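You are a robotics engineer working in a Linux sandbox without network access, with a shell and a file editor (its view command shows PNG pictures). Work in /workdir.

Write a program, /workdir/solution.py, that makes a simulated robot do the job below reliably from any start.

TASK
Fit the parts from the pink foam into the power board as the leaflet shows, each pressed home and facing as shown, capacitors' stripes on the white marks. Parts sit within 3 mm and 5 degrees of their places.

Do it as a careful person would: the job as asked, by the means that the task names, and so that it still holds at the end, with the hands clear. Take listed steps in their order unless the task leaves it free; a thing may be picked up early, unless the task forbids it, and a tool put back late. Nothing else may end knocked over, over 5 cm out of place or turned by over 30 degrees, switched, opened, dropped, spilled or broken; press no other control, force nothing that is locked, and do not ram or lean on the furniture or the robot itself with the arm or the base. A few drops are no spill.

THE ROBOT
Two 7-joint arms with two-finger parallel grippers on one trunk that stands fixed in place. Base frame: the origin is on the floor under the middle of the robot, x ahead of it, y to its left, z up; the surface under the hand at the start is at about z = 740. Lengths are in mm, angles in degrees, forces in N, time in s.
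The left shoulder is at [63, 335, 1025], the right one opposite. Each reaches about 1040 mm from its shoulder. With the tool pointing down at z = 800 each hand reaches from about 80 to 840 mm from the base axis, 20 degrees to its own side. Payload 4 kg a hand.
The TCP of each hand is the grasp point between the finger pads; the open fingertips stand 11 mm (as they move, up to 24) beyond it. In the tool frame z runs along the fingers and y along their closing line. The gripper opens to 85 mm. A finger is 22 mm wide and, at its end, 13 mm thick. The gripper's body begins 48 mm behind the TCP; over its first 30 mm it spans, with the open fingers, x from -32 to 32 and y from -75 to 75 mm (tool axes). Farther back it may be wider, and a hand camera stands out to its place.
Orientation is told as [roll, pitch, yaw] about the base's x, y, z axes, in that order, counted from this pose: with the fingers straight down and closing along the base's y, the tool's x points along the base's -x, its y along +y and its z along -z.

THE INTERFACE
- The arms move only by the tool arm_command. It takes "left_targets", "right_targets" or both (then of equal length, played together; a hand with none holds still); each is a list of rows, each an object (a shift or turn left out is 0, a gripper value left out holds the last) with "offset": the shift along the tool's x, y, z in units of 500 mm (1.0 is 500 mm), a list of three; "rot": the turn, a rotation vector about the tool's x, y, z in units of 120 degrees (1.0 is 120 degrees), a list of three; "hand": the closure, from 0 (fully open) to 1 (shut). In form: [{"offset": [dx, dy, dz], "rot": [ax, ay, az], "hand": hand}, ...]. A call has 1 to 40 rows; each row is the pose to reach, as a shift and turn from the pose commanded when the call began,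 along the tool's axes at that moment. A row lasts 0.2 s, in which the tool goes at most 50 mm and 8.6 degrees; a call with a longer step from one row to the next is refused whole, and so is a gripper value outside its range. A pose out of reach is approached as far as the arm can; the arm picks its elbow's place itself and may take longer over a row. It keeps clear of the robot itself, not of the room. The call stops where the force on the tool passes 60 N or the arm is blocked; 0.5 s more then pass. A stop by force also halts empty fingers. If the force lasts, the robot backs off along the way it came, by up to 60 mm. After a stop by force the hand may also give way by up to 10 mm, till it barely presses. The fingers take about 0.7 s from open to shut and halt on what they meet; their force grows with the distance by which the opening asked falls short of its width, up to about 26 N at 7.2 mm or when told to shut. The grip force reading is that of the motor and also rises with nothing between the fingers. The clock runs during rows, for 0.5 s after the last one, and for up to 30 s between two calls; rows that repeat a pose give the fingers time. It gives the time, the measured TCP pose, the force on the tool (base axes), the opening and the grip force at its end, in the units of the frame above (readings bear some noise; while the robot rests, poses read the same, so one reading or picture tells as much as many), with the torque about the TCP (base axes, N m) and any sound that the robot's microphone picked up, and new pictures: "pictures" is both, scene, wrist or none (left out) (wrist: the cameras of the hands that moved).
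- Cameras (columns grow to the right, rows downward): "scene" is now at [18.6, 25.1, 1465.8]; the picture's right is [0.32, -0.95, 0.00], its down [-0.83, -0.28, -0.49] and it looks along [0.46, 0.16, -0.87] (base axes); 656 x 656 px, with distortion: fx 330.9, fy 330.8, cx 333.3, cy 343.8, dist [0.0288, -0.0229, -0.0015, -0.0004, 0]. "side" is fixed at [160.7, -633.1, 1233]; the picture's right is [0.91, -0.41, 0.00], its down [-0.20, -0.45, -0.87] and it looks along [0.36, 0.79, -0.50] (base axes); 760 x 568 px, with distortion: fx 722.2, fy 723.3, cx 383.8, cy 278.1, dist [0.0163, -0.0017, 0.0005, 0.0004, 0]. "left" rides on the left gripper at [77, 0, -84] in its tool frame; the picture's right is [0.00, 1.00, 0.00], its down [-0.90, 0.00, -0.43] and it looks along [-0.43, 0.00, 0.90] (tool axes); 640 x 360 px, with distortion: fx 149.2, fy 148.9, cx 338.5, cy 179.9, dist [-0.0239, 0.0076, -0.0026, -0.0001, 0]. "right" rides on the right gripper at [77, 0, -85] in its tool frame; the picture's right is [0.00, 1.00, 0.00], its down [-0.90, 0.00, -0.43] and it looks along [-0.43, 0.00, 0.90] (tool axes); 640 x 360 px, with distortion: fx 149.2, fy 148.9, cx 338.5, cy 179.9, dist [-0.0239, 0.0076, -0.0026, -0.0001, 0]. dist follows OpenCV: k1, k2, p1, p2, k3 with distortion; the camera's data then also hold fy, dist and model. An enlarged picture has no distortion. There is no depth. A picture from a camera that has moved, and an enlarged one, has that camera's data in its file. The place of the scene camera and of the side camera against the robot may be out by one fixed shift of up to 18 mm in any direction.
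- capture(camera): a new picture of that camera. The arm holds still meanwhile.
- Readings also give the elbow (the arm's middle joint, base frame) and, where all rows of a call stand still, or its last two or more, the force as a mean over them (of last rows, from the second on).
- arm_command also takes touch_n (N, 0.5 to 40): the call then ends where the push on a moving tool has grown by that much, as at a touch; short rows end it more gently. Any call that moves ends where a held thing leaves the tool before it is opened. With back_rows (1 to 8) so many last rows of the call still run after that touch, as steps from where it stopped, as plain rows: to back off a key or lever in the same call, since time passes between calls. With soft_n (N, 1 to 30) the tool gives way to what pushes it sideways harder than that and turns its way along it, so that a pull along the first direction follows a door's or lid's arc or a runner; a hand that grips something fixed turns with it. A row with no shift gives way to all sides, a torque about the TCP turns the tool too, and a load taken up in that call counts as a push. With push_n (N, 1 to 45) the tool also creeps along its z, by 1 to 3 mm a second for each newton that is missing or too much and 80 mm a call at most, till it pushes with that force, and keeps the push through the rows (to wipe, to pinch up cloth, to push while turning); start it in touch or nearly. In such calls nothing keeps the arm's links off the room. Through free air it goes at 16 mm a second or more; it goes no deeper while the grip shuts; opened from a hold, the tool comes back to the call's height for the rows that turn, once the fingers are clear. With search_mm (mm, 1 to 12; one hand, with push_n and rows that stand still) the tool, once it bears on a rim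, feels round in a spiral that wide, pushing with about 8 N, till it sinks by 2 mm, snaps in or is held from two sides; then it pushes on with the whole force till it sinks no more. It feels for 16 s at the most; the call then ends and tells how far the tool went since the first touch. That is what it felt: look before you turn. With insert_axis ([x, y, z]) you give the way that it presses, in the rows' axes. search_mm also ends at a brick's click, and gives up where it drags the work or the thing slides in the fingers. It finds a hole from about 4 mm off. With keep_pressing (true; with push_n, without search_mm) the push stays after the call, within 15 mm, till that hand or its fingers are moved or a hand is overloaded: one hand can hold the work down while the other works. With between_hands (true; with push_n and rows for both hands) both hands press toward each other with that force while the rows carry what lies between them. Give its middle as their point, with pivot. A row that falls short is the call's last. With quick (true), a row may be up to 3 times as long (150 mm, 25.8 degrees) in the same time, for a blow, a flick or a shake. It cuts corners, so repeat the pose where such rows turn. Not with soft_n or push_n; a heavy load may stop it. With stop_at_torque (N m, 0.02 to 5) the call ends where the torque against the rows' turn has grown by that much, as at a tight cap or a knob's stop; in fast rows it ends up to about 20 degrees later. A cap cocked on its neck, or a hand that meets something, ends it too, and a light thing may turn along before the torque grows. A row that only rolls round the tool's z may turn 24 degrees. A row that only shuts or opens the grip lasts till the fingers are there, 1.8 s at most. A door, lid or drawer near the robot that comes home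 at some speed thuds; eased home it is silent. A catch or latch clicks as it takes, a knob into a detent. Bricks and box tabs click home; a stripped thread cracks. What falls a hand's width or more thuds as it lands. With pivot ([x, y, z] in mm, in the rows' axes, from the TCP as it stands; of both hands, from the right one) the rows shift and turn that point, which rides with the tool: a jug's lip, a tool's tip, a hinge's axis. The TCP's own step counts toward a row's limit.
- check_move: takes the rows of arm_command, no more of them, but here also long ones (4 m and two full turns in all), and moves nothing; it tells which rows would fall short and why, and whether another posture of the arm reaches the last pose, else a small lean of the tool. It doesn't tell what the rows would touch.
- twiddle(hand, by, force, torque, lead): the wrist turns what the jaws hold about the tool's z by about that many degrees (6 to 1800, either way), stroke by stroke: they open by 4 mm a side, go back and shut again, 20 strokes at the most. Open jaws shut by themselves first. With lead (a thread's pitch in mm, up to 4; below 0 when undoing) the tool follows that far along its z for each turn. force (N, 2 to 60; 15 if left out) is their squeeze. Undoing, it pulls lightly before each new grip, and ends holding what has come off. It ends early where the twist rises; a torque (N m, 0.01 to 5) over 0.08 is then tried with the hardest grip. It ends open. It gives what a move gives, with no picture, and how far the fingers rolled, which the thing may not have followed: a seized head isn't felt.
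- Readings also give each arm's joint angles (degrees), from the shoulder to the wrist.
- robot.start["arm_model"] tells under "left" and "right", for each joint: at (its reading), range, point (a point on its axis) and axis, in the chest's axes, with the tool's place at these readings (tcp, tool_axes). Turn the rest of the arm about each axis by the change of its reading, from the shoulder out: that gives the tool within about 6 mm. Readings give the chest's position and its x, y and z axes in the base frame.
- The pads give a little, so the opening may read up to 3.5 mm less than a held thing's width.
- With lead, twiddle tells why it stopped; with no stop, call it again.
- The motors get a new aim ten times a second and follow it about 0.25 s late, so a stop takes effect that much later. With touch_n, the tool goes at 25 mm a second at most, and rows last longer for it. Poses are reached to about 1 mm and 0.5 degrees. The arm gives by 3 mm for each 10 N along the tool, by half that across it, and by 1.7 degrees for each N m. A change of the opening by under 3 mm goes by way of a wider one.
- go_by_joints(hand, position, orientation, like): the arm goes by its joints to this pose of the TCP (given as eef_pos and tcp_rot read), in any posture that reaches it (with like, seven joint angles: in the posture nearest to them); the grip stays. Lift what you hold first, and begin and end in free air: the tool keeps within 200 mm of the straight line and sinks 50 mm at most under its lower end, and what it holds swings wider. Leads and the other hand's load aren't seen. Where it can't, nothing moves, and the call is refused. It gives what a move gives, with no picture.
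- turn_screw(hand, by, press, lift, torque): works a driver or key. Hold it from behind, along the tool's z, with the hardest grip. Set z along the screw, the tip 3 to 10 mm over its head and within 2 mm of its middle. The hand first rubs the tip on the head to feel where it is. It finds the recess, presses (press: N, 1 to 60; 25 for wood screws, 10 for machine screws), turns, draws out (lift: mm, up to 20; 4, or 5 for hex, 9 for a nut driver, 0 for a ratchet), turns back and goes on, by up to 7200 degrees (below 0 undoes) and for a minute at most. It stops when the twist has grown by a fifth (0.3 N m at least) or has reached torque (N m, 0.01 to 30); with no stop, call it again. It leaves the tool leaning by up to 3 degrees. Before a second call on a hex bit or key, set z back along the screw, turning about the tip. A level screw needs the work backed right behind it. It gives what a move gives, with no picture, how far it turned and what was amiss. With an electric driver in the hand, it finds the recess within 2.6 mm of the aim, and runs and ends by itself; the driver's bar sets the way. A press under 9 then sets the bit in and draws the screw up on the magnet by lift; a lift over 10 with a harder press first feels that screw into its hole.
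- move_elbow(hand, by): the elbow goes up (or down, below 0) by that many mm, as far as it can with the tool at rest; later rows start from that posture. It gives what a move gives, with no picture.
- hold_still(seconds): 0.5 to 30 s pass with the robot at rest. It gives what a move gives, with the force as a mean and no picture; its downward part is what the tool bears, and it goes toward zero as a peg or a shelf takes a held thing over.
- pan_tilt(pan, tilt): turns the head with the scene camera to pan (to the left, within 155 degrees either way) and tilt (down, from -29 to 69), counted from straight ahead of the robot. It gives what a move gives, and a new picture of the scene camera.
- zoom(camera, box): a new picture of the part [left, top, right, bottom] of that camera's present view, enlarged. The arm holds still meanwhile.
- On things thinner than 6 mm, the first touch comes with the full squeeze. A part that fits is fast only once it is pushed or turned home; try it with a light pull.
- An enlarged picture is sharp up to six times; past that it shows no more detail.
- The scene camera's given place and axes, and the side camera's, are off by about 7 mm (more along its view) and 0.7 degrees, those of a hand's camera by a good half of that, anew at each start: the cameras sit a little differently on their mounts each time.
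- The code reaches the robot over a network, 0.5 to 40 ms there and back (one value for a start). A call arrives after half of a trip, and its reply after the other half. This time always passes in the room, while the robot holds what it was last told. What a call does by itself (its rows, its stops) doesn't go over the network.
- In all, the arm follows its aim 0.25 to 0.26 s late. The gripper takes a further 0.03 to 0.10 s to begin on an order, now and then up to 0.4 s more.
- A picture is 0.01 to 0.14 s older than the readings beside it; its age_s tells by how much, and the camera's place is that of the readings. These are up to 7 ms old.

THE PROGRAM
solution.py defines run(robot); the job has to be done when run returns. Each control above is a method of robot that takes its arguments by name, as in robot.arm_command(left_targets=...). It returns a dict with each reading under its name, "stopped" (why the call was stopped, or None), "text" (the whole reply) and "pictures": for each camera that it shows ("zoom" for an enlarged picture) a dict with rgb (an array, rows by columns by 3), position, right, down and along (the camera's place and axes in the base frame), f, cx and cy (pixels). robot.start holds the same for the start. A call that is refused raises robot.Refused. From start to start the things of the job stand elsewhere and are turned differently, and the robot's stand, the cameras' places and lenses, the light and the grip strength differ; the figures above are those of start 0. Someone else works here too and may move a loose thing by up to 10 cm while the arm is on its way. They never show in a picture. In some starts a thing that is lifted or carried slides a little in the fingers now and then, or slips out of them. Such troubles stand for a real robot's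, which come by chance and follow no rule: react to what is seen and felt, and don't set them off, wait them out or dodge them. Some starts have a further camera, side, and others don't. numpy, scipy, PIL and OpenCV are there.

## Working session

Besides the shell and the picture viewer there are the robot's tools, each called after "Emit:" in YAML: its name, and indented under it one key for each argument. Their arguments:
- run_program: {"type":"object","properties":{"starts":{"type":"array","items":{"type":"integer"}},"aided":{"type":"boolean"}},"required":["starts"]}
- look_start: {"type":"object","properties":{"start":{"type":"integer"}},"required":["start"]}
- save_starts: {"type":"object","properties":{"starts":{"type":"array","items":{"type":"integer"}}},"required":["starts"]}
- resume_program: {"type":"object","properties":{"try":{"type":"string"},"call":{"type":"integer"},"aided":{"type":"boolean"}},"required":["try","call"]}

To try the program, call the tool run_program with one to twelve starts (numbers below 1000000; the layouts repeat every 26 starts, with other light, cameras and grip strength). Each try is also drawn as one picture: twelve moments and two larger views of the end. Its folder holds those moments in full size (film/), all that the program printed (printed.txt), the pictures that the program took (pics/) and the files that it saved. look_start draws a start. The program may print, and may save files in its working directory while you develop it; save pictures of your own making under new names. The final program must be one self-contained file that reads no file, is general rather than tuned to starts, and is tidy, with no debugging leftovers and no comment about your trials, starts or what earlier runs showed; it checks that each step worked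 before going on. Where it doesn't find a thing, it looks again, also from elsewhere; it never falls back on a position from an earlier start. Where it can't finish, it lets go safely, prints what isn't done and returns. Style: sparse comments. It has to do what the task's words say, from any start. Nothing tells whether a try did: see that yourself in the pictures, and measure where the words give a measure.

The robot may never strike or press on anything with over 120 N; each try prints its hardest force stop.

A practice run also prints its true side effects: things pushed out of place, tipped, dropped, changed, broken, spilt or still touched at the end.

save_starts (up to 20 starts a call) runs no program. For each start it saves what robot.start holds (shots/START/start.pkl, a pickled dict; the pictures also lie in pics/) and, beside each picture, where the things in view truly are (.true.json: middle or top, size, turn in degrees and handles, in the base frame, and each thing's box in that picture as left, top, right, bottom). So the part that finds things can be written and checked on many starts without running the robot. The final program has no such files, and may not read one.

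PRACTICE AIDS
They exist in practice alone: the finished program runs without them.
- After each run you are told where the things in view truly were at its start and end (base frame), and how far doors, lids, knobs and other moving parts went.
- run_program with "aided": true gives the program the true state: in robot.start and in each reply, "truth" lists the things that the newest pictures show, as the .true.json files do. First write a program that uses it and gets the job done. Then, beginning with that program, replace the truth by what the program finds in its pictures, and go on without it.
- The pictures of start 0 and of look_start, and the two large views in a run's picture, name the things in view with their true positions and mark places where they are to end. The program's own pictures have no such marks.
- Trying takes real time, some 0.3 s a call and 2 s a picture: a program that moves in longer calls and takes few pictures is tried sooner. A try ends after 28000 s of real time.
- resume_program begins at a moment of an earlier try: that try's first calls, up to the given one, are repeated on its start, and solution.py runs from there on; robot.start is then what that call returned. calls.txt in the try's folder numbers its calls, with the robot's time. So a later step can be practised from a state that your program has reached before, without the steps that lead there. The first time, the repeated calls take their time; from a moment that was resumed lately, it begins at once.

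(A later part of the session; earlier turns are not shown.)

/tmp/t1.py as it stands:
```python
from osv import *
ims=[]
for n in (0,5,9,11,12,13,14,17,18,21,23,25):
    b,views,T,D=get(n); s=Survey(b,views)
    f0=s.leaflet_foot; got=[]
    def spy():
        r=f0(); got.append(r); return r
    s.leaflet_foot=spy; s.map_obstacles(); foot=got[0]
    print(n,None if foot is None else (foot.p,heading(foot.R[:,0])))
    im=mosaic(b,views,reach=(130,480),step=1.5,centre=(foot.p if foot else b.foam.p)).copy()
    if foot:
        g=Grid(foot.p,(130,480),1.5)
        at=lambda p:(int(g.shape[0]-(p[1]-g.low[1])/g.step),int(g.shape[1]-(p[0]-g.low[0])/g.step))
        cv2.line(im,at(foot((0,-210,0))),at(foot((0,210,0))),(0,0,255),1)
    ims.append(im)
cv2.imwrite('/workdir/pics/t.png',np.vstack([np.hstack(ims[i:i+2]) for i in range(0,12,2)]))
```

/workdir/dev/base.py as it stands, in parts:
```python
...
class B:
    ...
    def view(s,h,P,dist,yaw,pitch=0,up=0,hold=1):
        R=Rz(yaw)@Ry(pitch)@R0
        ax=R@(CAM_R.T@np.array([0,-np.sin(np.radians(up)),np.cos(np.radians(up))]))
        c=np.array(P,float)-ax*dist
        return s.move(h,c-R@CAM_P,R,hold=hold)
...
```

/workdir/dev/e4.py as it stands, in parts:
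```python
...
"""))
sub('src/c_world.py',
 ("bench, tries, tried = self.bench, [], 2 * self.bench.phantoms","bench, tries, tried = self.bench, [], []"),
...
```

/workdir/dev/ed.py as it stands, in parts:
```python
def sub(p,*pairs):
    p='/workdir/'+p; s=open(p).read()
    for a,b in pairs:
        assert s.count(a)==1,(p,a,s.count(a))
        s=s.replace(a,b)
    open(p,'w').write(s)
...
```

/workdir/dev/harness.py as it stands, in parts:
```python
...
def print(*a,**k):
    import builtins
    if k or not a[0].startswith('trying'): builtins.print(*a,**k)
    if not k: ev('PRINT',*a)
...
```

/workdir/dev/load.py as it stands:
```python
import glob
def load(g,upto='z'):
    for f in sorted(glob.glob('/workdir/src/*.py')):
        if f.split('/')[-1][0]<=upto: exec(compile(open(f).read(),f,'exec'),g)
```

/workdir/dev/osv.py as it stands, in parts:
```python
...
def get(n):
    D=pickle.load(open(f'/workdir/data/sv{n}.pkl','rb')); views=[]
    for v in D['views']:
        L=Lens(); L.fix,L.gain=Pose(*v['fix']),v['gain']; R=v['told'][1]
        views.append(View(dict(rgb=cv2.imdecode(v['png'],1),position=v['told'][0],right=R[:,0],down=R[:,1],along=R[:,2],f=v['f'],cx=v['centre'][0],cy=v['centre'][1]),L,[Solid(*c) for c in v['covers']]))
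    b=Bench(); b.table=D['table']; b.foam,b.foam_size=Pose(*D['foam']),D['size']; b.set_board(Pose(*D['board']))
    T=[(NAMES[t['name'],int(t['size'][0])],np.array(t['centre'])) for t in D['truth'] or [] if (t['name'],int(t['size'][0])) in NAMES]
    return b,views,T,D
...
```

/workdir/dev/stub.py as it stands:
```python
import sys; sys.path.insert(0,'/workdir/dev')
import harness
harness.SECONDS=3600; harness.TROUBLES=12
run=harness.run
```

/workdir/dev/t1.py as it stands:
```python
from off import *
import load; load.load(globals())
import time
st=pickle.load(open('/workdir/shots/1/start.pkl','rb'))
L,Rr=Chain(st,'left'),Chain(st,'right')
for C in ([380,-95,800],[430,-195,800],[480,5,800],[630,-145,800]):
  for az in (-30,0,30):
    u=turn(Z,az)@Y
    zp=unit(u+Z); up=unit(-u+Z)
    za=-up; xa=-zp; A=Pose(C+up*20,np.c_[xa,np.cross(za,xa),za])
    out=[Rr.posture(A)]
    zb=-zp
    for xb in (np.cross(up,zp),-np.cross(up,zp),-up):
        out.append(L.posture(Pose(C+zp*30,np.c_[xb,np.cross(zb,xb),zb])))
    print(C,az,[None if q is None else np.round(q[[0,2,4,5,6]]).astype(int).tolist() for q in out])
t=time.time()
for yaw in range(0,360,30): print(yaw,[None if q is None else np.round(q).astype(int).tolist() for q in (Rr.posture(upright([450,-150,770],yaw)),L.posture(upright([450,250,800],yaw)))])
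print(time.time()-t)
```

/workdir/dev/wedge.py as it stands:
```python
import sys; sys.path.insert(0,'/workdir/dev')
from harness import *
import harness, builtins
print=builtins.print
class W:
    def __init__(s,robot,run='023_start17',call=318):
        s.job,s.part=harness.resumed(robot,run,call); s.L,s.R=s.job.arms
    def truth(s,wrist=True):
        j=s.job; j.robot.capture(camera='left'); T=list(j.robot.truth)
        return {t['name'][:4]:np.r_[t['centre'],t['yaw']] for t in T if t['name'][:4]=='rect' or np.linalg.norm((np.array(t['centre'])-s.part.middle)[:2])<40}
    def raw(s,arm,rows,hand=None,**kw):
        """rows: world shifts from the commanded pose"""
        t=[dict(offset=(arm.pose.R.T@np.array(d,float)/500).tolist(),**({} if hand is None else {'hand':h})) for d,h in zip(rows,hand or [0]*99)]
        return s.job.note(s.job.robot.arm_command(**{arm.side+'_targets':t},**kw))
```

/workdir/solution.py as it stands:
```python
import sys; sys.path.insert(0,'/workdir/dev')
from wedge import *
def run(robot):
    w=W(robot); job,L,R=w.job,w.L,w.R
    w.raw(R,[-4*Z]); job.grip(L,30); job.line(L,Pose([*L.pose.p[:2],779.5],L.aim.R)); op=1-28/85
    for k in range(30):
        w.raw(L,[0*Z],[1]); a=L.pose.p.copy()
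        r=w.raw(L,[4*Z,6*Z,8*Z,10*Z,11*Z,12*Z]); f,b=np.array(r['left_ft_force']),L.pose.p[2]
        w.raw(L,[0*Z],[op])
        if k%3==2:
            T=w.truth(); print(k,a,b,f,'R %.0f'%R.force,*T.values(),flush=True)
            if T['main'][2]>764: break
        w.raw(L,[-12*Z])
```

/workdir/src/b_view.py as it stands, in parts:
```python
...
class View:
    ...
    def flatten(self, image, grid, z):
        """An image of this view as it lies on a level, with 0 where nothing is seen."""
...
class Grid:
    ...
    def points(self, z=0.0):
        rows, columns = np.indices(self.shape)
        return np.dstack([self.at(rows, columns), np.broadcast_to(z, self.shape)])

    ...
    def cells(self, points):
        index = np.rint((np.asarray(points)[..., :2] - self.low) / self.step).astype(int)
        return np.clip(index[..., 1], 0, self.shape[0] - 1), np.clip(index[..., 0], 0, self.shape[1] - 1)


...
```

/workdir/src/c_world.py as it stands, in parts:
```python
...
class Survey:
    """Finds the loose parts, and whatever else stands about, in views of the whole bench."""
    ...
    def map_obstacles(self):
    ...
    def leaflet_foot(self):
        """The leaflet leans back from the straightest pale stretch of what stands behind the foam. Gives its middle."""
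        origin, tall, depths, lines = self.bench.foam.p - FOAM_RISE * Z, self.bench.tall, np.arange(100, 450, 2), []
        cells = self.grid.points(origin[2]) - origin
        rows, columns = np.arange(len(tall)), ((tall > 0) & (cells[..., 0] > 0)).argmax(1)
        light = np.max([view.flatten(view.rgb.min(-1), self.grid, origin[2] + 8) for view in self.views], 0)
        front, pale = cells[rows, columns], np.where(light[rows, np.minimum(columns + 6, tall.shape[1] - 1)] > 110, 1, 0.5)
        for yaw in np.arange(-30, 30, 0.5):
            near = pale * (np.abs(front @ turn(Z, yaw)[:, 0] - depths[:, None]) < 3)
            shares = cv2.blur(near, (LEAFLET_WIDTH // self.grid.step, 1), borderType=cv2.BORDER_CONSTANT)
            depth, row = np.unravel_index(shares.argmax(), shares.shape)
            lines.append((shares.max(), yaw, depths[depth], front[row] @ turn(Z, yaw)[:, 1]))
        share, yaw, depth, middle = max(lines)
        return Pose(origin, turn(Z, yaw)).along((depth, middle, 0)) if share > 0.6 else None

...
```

View /workdir/pics/t.png

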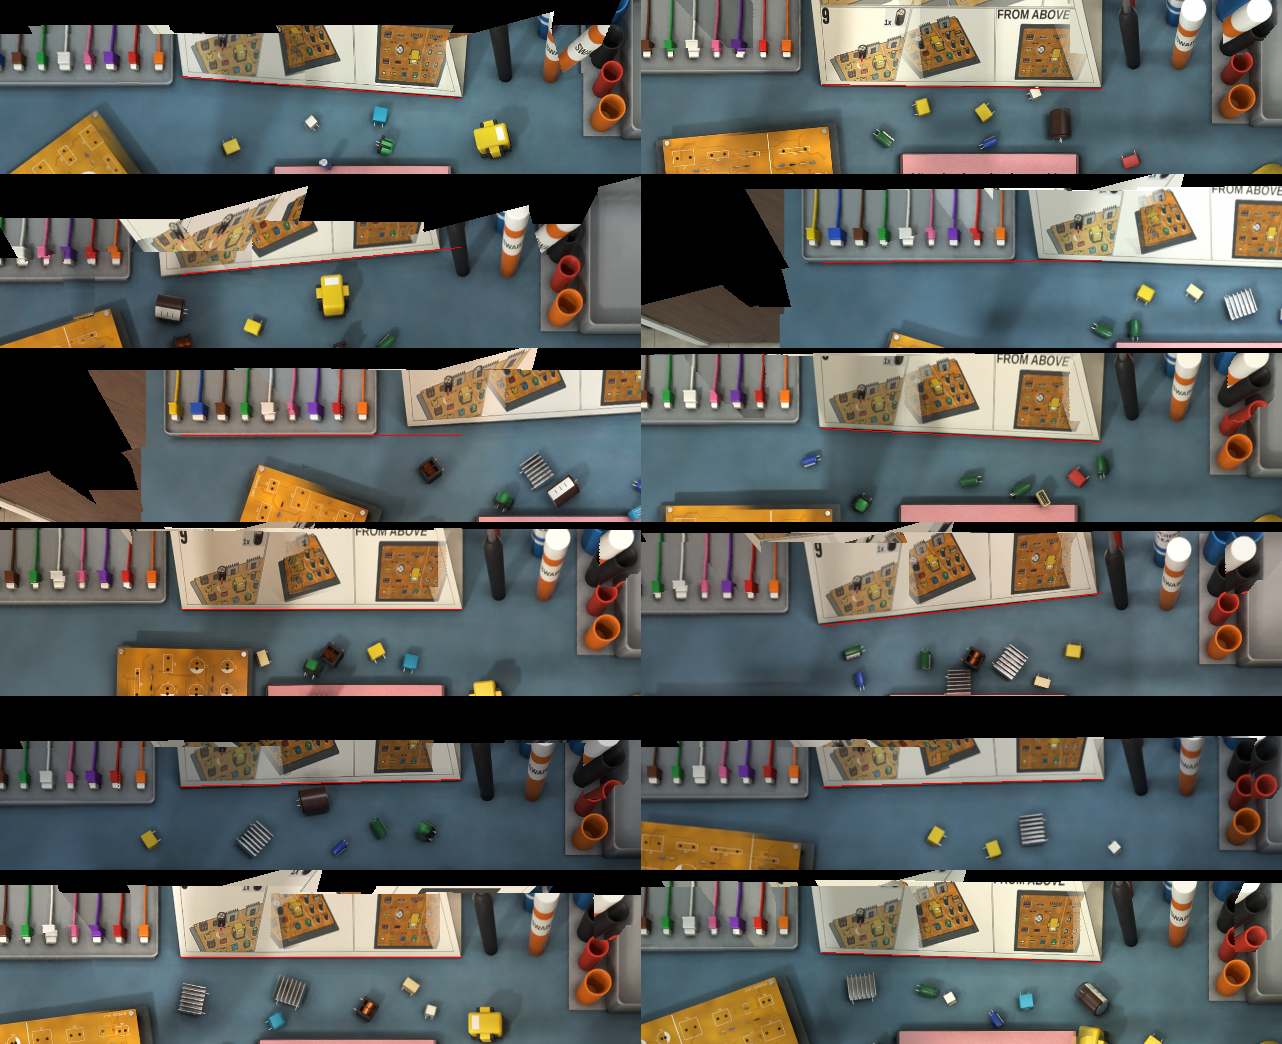

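```bash
cd /workdir; cat > /tmp/t2.py <<'E'
from osv import *
for n in (11,12,9,18):
    b,views,T,D=get(n); s=Survey(b,views)
    def spy():
        origin,tall=b.foam.p-FOAM_RISE*Z,b.tall; cells=s.grid.points(origin[2])-origin
        rows, columns = np.arange(len(tall)), ((tall > 0) & (cells[..., 0] > 0)).argmax(1)
        fl=np.array([view.flatten(view.rgb.min(-1), s.grid, origin[2] + 8) for view in s.views])
        light = fl.max(0)
        print(n,'y',cells[rows,columns][200:600:12,1]+origin[1]); print('  x',cells[rows,columns][200:600:12,0]+origin[0])
        for k in (4,6,9): print('  ',k,light[rows,np.minimum(columns+k,tall.shape[1]-1)][200:600:12])
    s.leaflet_foot=spy; s.map_obstacles()
E
dev/py /tmp/t2.py
```

```text
11 y [-320. -296. -272. -248. -224. -200. -176. -152. -128. -104.  -80.  -56.  -32.   -8.   16.   40.   64.   88.  112.  136.  160.  184.  208.  232.  256.  280.  304.  328.  352.  376.  400.  424.  448.
  472.]
  x [414. 428. 528. 582. 584. 584. 510. 586. 586. 588. 588. 590. 590. 592. 592. 594. 594. 594. 596. 682. 664. 594. 592. 592. 592. 592. 592. 592. 592. 592. 592. 592. 592. 682.]
   4 [ 58  73  79 200 228 219 183 220 236 212 228 219 220 225 218 177 210 197 194 252 246 134 137 136 140 140 130 126 129 124 117 112 102 108]
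   6 [ 77 173  50 210 115 198 161 251 247 246 249 253 250 250 249 129 130 128 236 251 248 132 140 148 150 148 138 131 131 132 124 117 119 109]
   9 [192 210  54 163  58  62 251 253 255 255 254 254 218 249 255 166 146 105 169 251 249 108 136 147 139 137 148 108 123 131 116  98 116 107]
12 y [-320. -296. -272. -248. -224. -200. -176. -152. -128. -104.  -80.  -56.  -32.   -8.   16.   40.   64.   88.  112.  136.  160.  184.  208.  232.  256.  280.  304.  328.  352.  376.  400.  424.  448.
  472.]
  x [760. 736. 730. 728. 728. 726. 724. 722. 594. 604. 618. 716. 716. 714. 712. 710. 508. 496. 492. 796. 760. 692. 692. 692. 692. 692. 692. 692. 692. 692. 692. 692. 692. 774.]
   4 [197 197 195 218 185 194 202 209 150 233 103 197 173 188 186 192 223  97  59   0  97 124 121 132 129 122 129 117 118 125 123 120 106 109]
   6 [196 204 207 223 193 217 225 214 225 230 146 203 197 209 100 118 223 212 121   0 182 126 126 137 142 137 141 120 120 128 124 118 122 108]
   9 [196 206 208  61  58  58 200 221 222 222 169 211 202 213 105 104 222 214 254   0 183 111 121 136 132 123 131 125 115 124 118 101 114  34]
9 y [-320. -296. -272. -248. -224. -200. -176. -152. -128. -104.  -80.  -56.  -32.   -8.   16.   40.   64.   88.  112.  136.  160.  184.  208.  232.  256.  280.  304.  328.  352.  376.  400.  424.  448.
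  472.]
  x [884. 882. 880. 878. 874. 786. 794. 868. 866. 864. 862. 860. 856. 854. 852. 778. 778.  60. 862. 842. 842. 842. 842. 842. 842. 840. 840. 842. 842. 840. 842. 868. 888. 624.]
   4 [181 182 180 176 183  24  52 197 198 194 200 175 204 202 201 162 213   0  52 101 101  93 100 118 118 110 111 116  96  95  95  57   0 172]
   6 [186 192 196 192 170  24  95 201 206 205 205 187 105 128 104 153 241   0  51 108 101  98 115 125 128 112 117 120 106 101 103  53   0 170]
   9 [192  53  56  45  60  45  47 206 209 209 190 192 109 112  94 208 145   0  52  87  93  94 105 107 115  96 113 102 100  90  97   0   0 171]
18 y [-320. -296. -272. -248. -224. -200. -176. -152. -128. -104.  -80.  -56.  -32.   -8.   16.   40.   64.   88.  112.  136.  160.  184.  208.  232.  256.  280.  304.  328.  352.  376.  400.  424.  448.
  472.]
  x [740. 658. 660. 692. 678. 678. 678. 676. 676. 676. 676. 674. 628. 630. 674. 672. 672. 672. 670. 670. 670. 708. 734. 644. 644. 644. 644. 644. 644. 642. 642. 642. 644. 642.]
   4 [  0  38  45 160 149 153 132 142 142 139 129 138  29  31 138 135 109  79 118 114  97  73   0  90  88  84  84  84  85  80  78  75  81  74]
   6 [  0  40  43 160 155 156 157 149 153 154 150 149  28  50 145 151 119  62  61  60 121  75   0  92  91  89  88  86  88  85  84  86  84  82]
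   9 [  0  51  56 160 159  43  39  39  61 162 156 148  48  70 147 154 127  61  60  60 126 130   0  70  85  88  72  80  85  76  80  84  74  70]
```

```bash
cd /workdir; cat > /tmp/e1.py <<'E'
from ed import *
sub('src/c_world.py',
("""        front, pale = cells[rows, columns], np.where(light[rows, np.minimum(columns + 6, tall.shape[1] - 1)] > 110, 1, 0.5)
""","""        front, light = cells[rows, columns], light[rows, np.minimum(columns + 4, tall.shape[1] - 1)]
        pale = (light / max(np.percentile(light, 85), 1)).clip(max=1) ** 2
"""),
("if share > 0.6 else None","if share > 0.4 else None"),
)
E
dev/py /tmp/e1.py; sed -i 's/share, yaw, depth, middle = max(lines)/share, yaw, depth, middle = max(lines); print("share %.2f"%share,end=" ")/' src/c_world.py; dev/py /tmp/t1.py; sed -i 's/; print("share %.2f"%share,end=" ")//' src/c_world.py
```

```text
share 0.81 0 (array([641.,  42., 740.]), np.float64(-4.5))
share 0.70 5 (array([ 623., -128.,  741.]), np.float64(-1.0))
share 0.74 9 (array([ 871., -172.,  740.]), np.float64(5.5))
share 0.79 11 (array([588., -84., 741.]), np.float64(-2.0))
share 0.61 12 (array([ 725., -156.,  740.]), np.float64(3.5000000000000004))
share 0.87 13 (array([626.,  20., 740.]), np.float64(-3.0000000000000004))
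share 0.79 14 (array([686., -18., 740.]), np.float64(0.0))
share 0.74 17 (array([650., -46., 740.]), np.float64(6.5))
share 0.74 18 (array([675., -35., 740.]), np.float64(1.5000000000000002))
share 0.86 21 (array([617., -66., 740.]), np.float64(1.5000000000000002))
share 0.72 23 (array([696., -80., 740.]), np.float64(0.0))
share 0.75 25 (array([633., -32., 740.]), np.float64(-2.0))
```

View /workdir/pics/t.png

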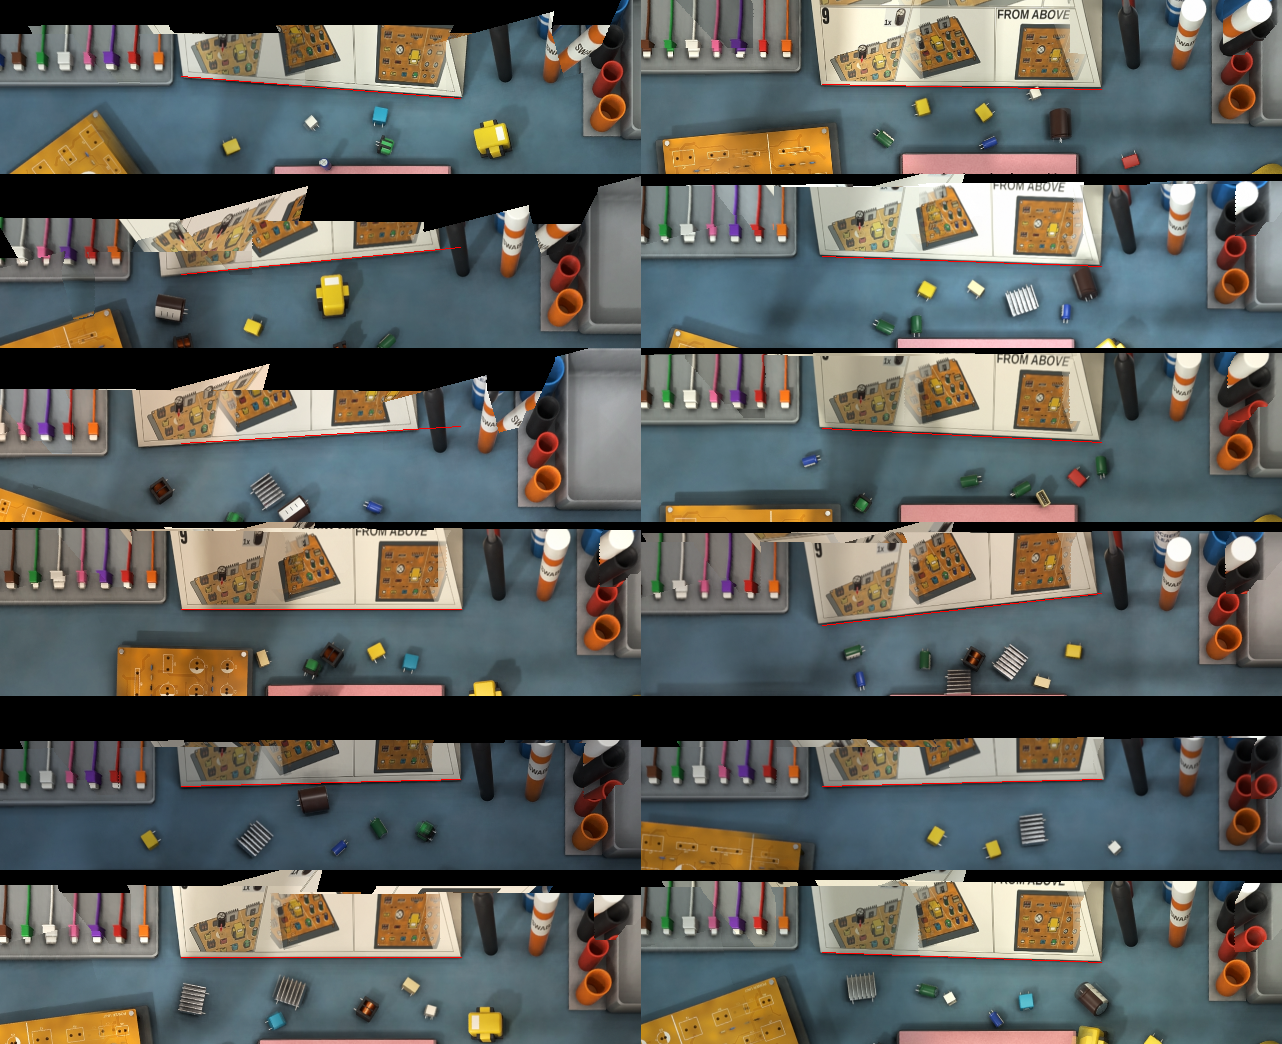

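```bash
cd /workdir/dev; timeout 550 ./fk 1 2 15 16 2>&1 | tail -20; cd ..; cp dev/stub.py solution.py
```

```text
1 == 1
1    19 t 1240 cpu 25 arms gap 144 AC:mL12 CX:mL3 C2:mL3 T1:fR2
1 == 2
1    19 t 1280 cpu 29 arms gap 192 C4:mL4 CX:fL2 BD:fL0 HOLD1/0.9s C3:mR3 C2:fL1 HOLD1/0.8s LF:gR3 T2:mL3 T1:mR3 HOLD1/2.7s T1:fL0
1 == 15
1    19 t 1317 cpu 33 arms gap 202 HS:mR4 C4:mL9 CX:mL3 BD:fL0 HOLD1/1.6s C3:mL6 T2:fL0 HOLD1/0.7s T1:fL0 HS:gR4 C1:fL4 HOLD1/4.5s
1 == 16
1    19 t 1396 cpu 29 arms gap 232 DC:mR8 C4:mR5 CX:NONE LF:mL4 LF:mL4 CX:NONE DRAG BD:fL0 HOLD1/1.1s C3:mL4 C2:gR3 C2:NONE C1:mR5 C1:mR5 C2:mR3 T1:mR3 T1:fL0 HS:mR4 HS:mL4
```

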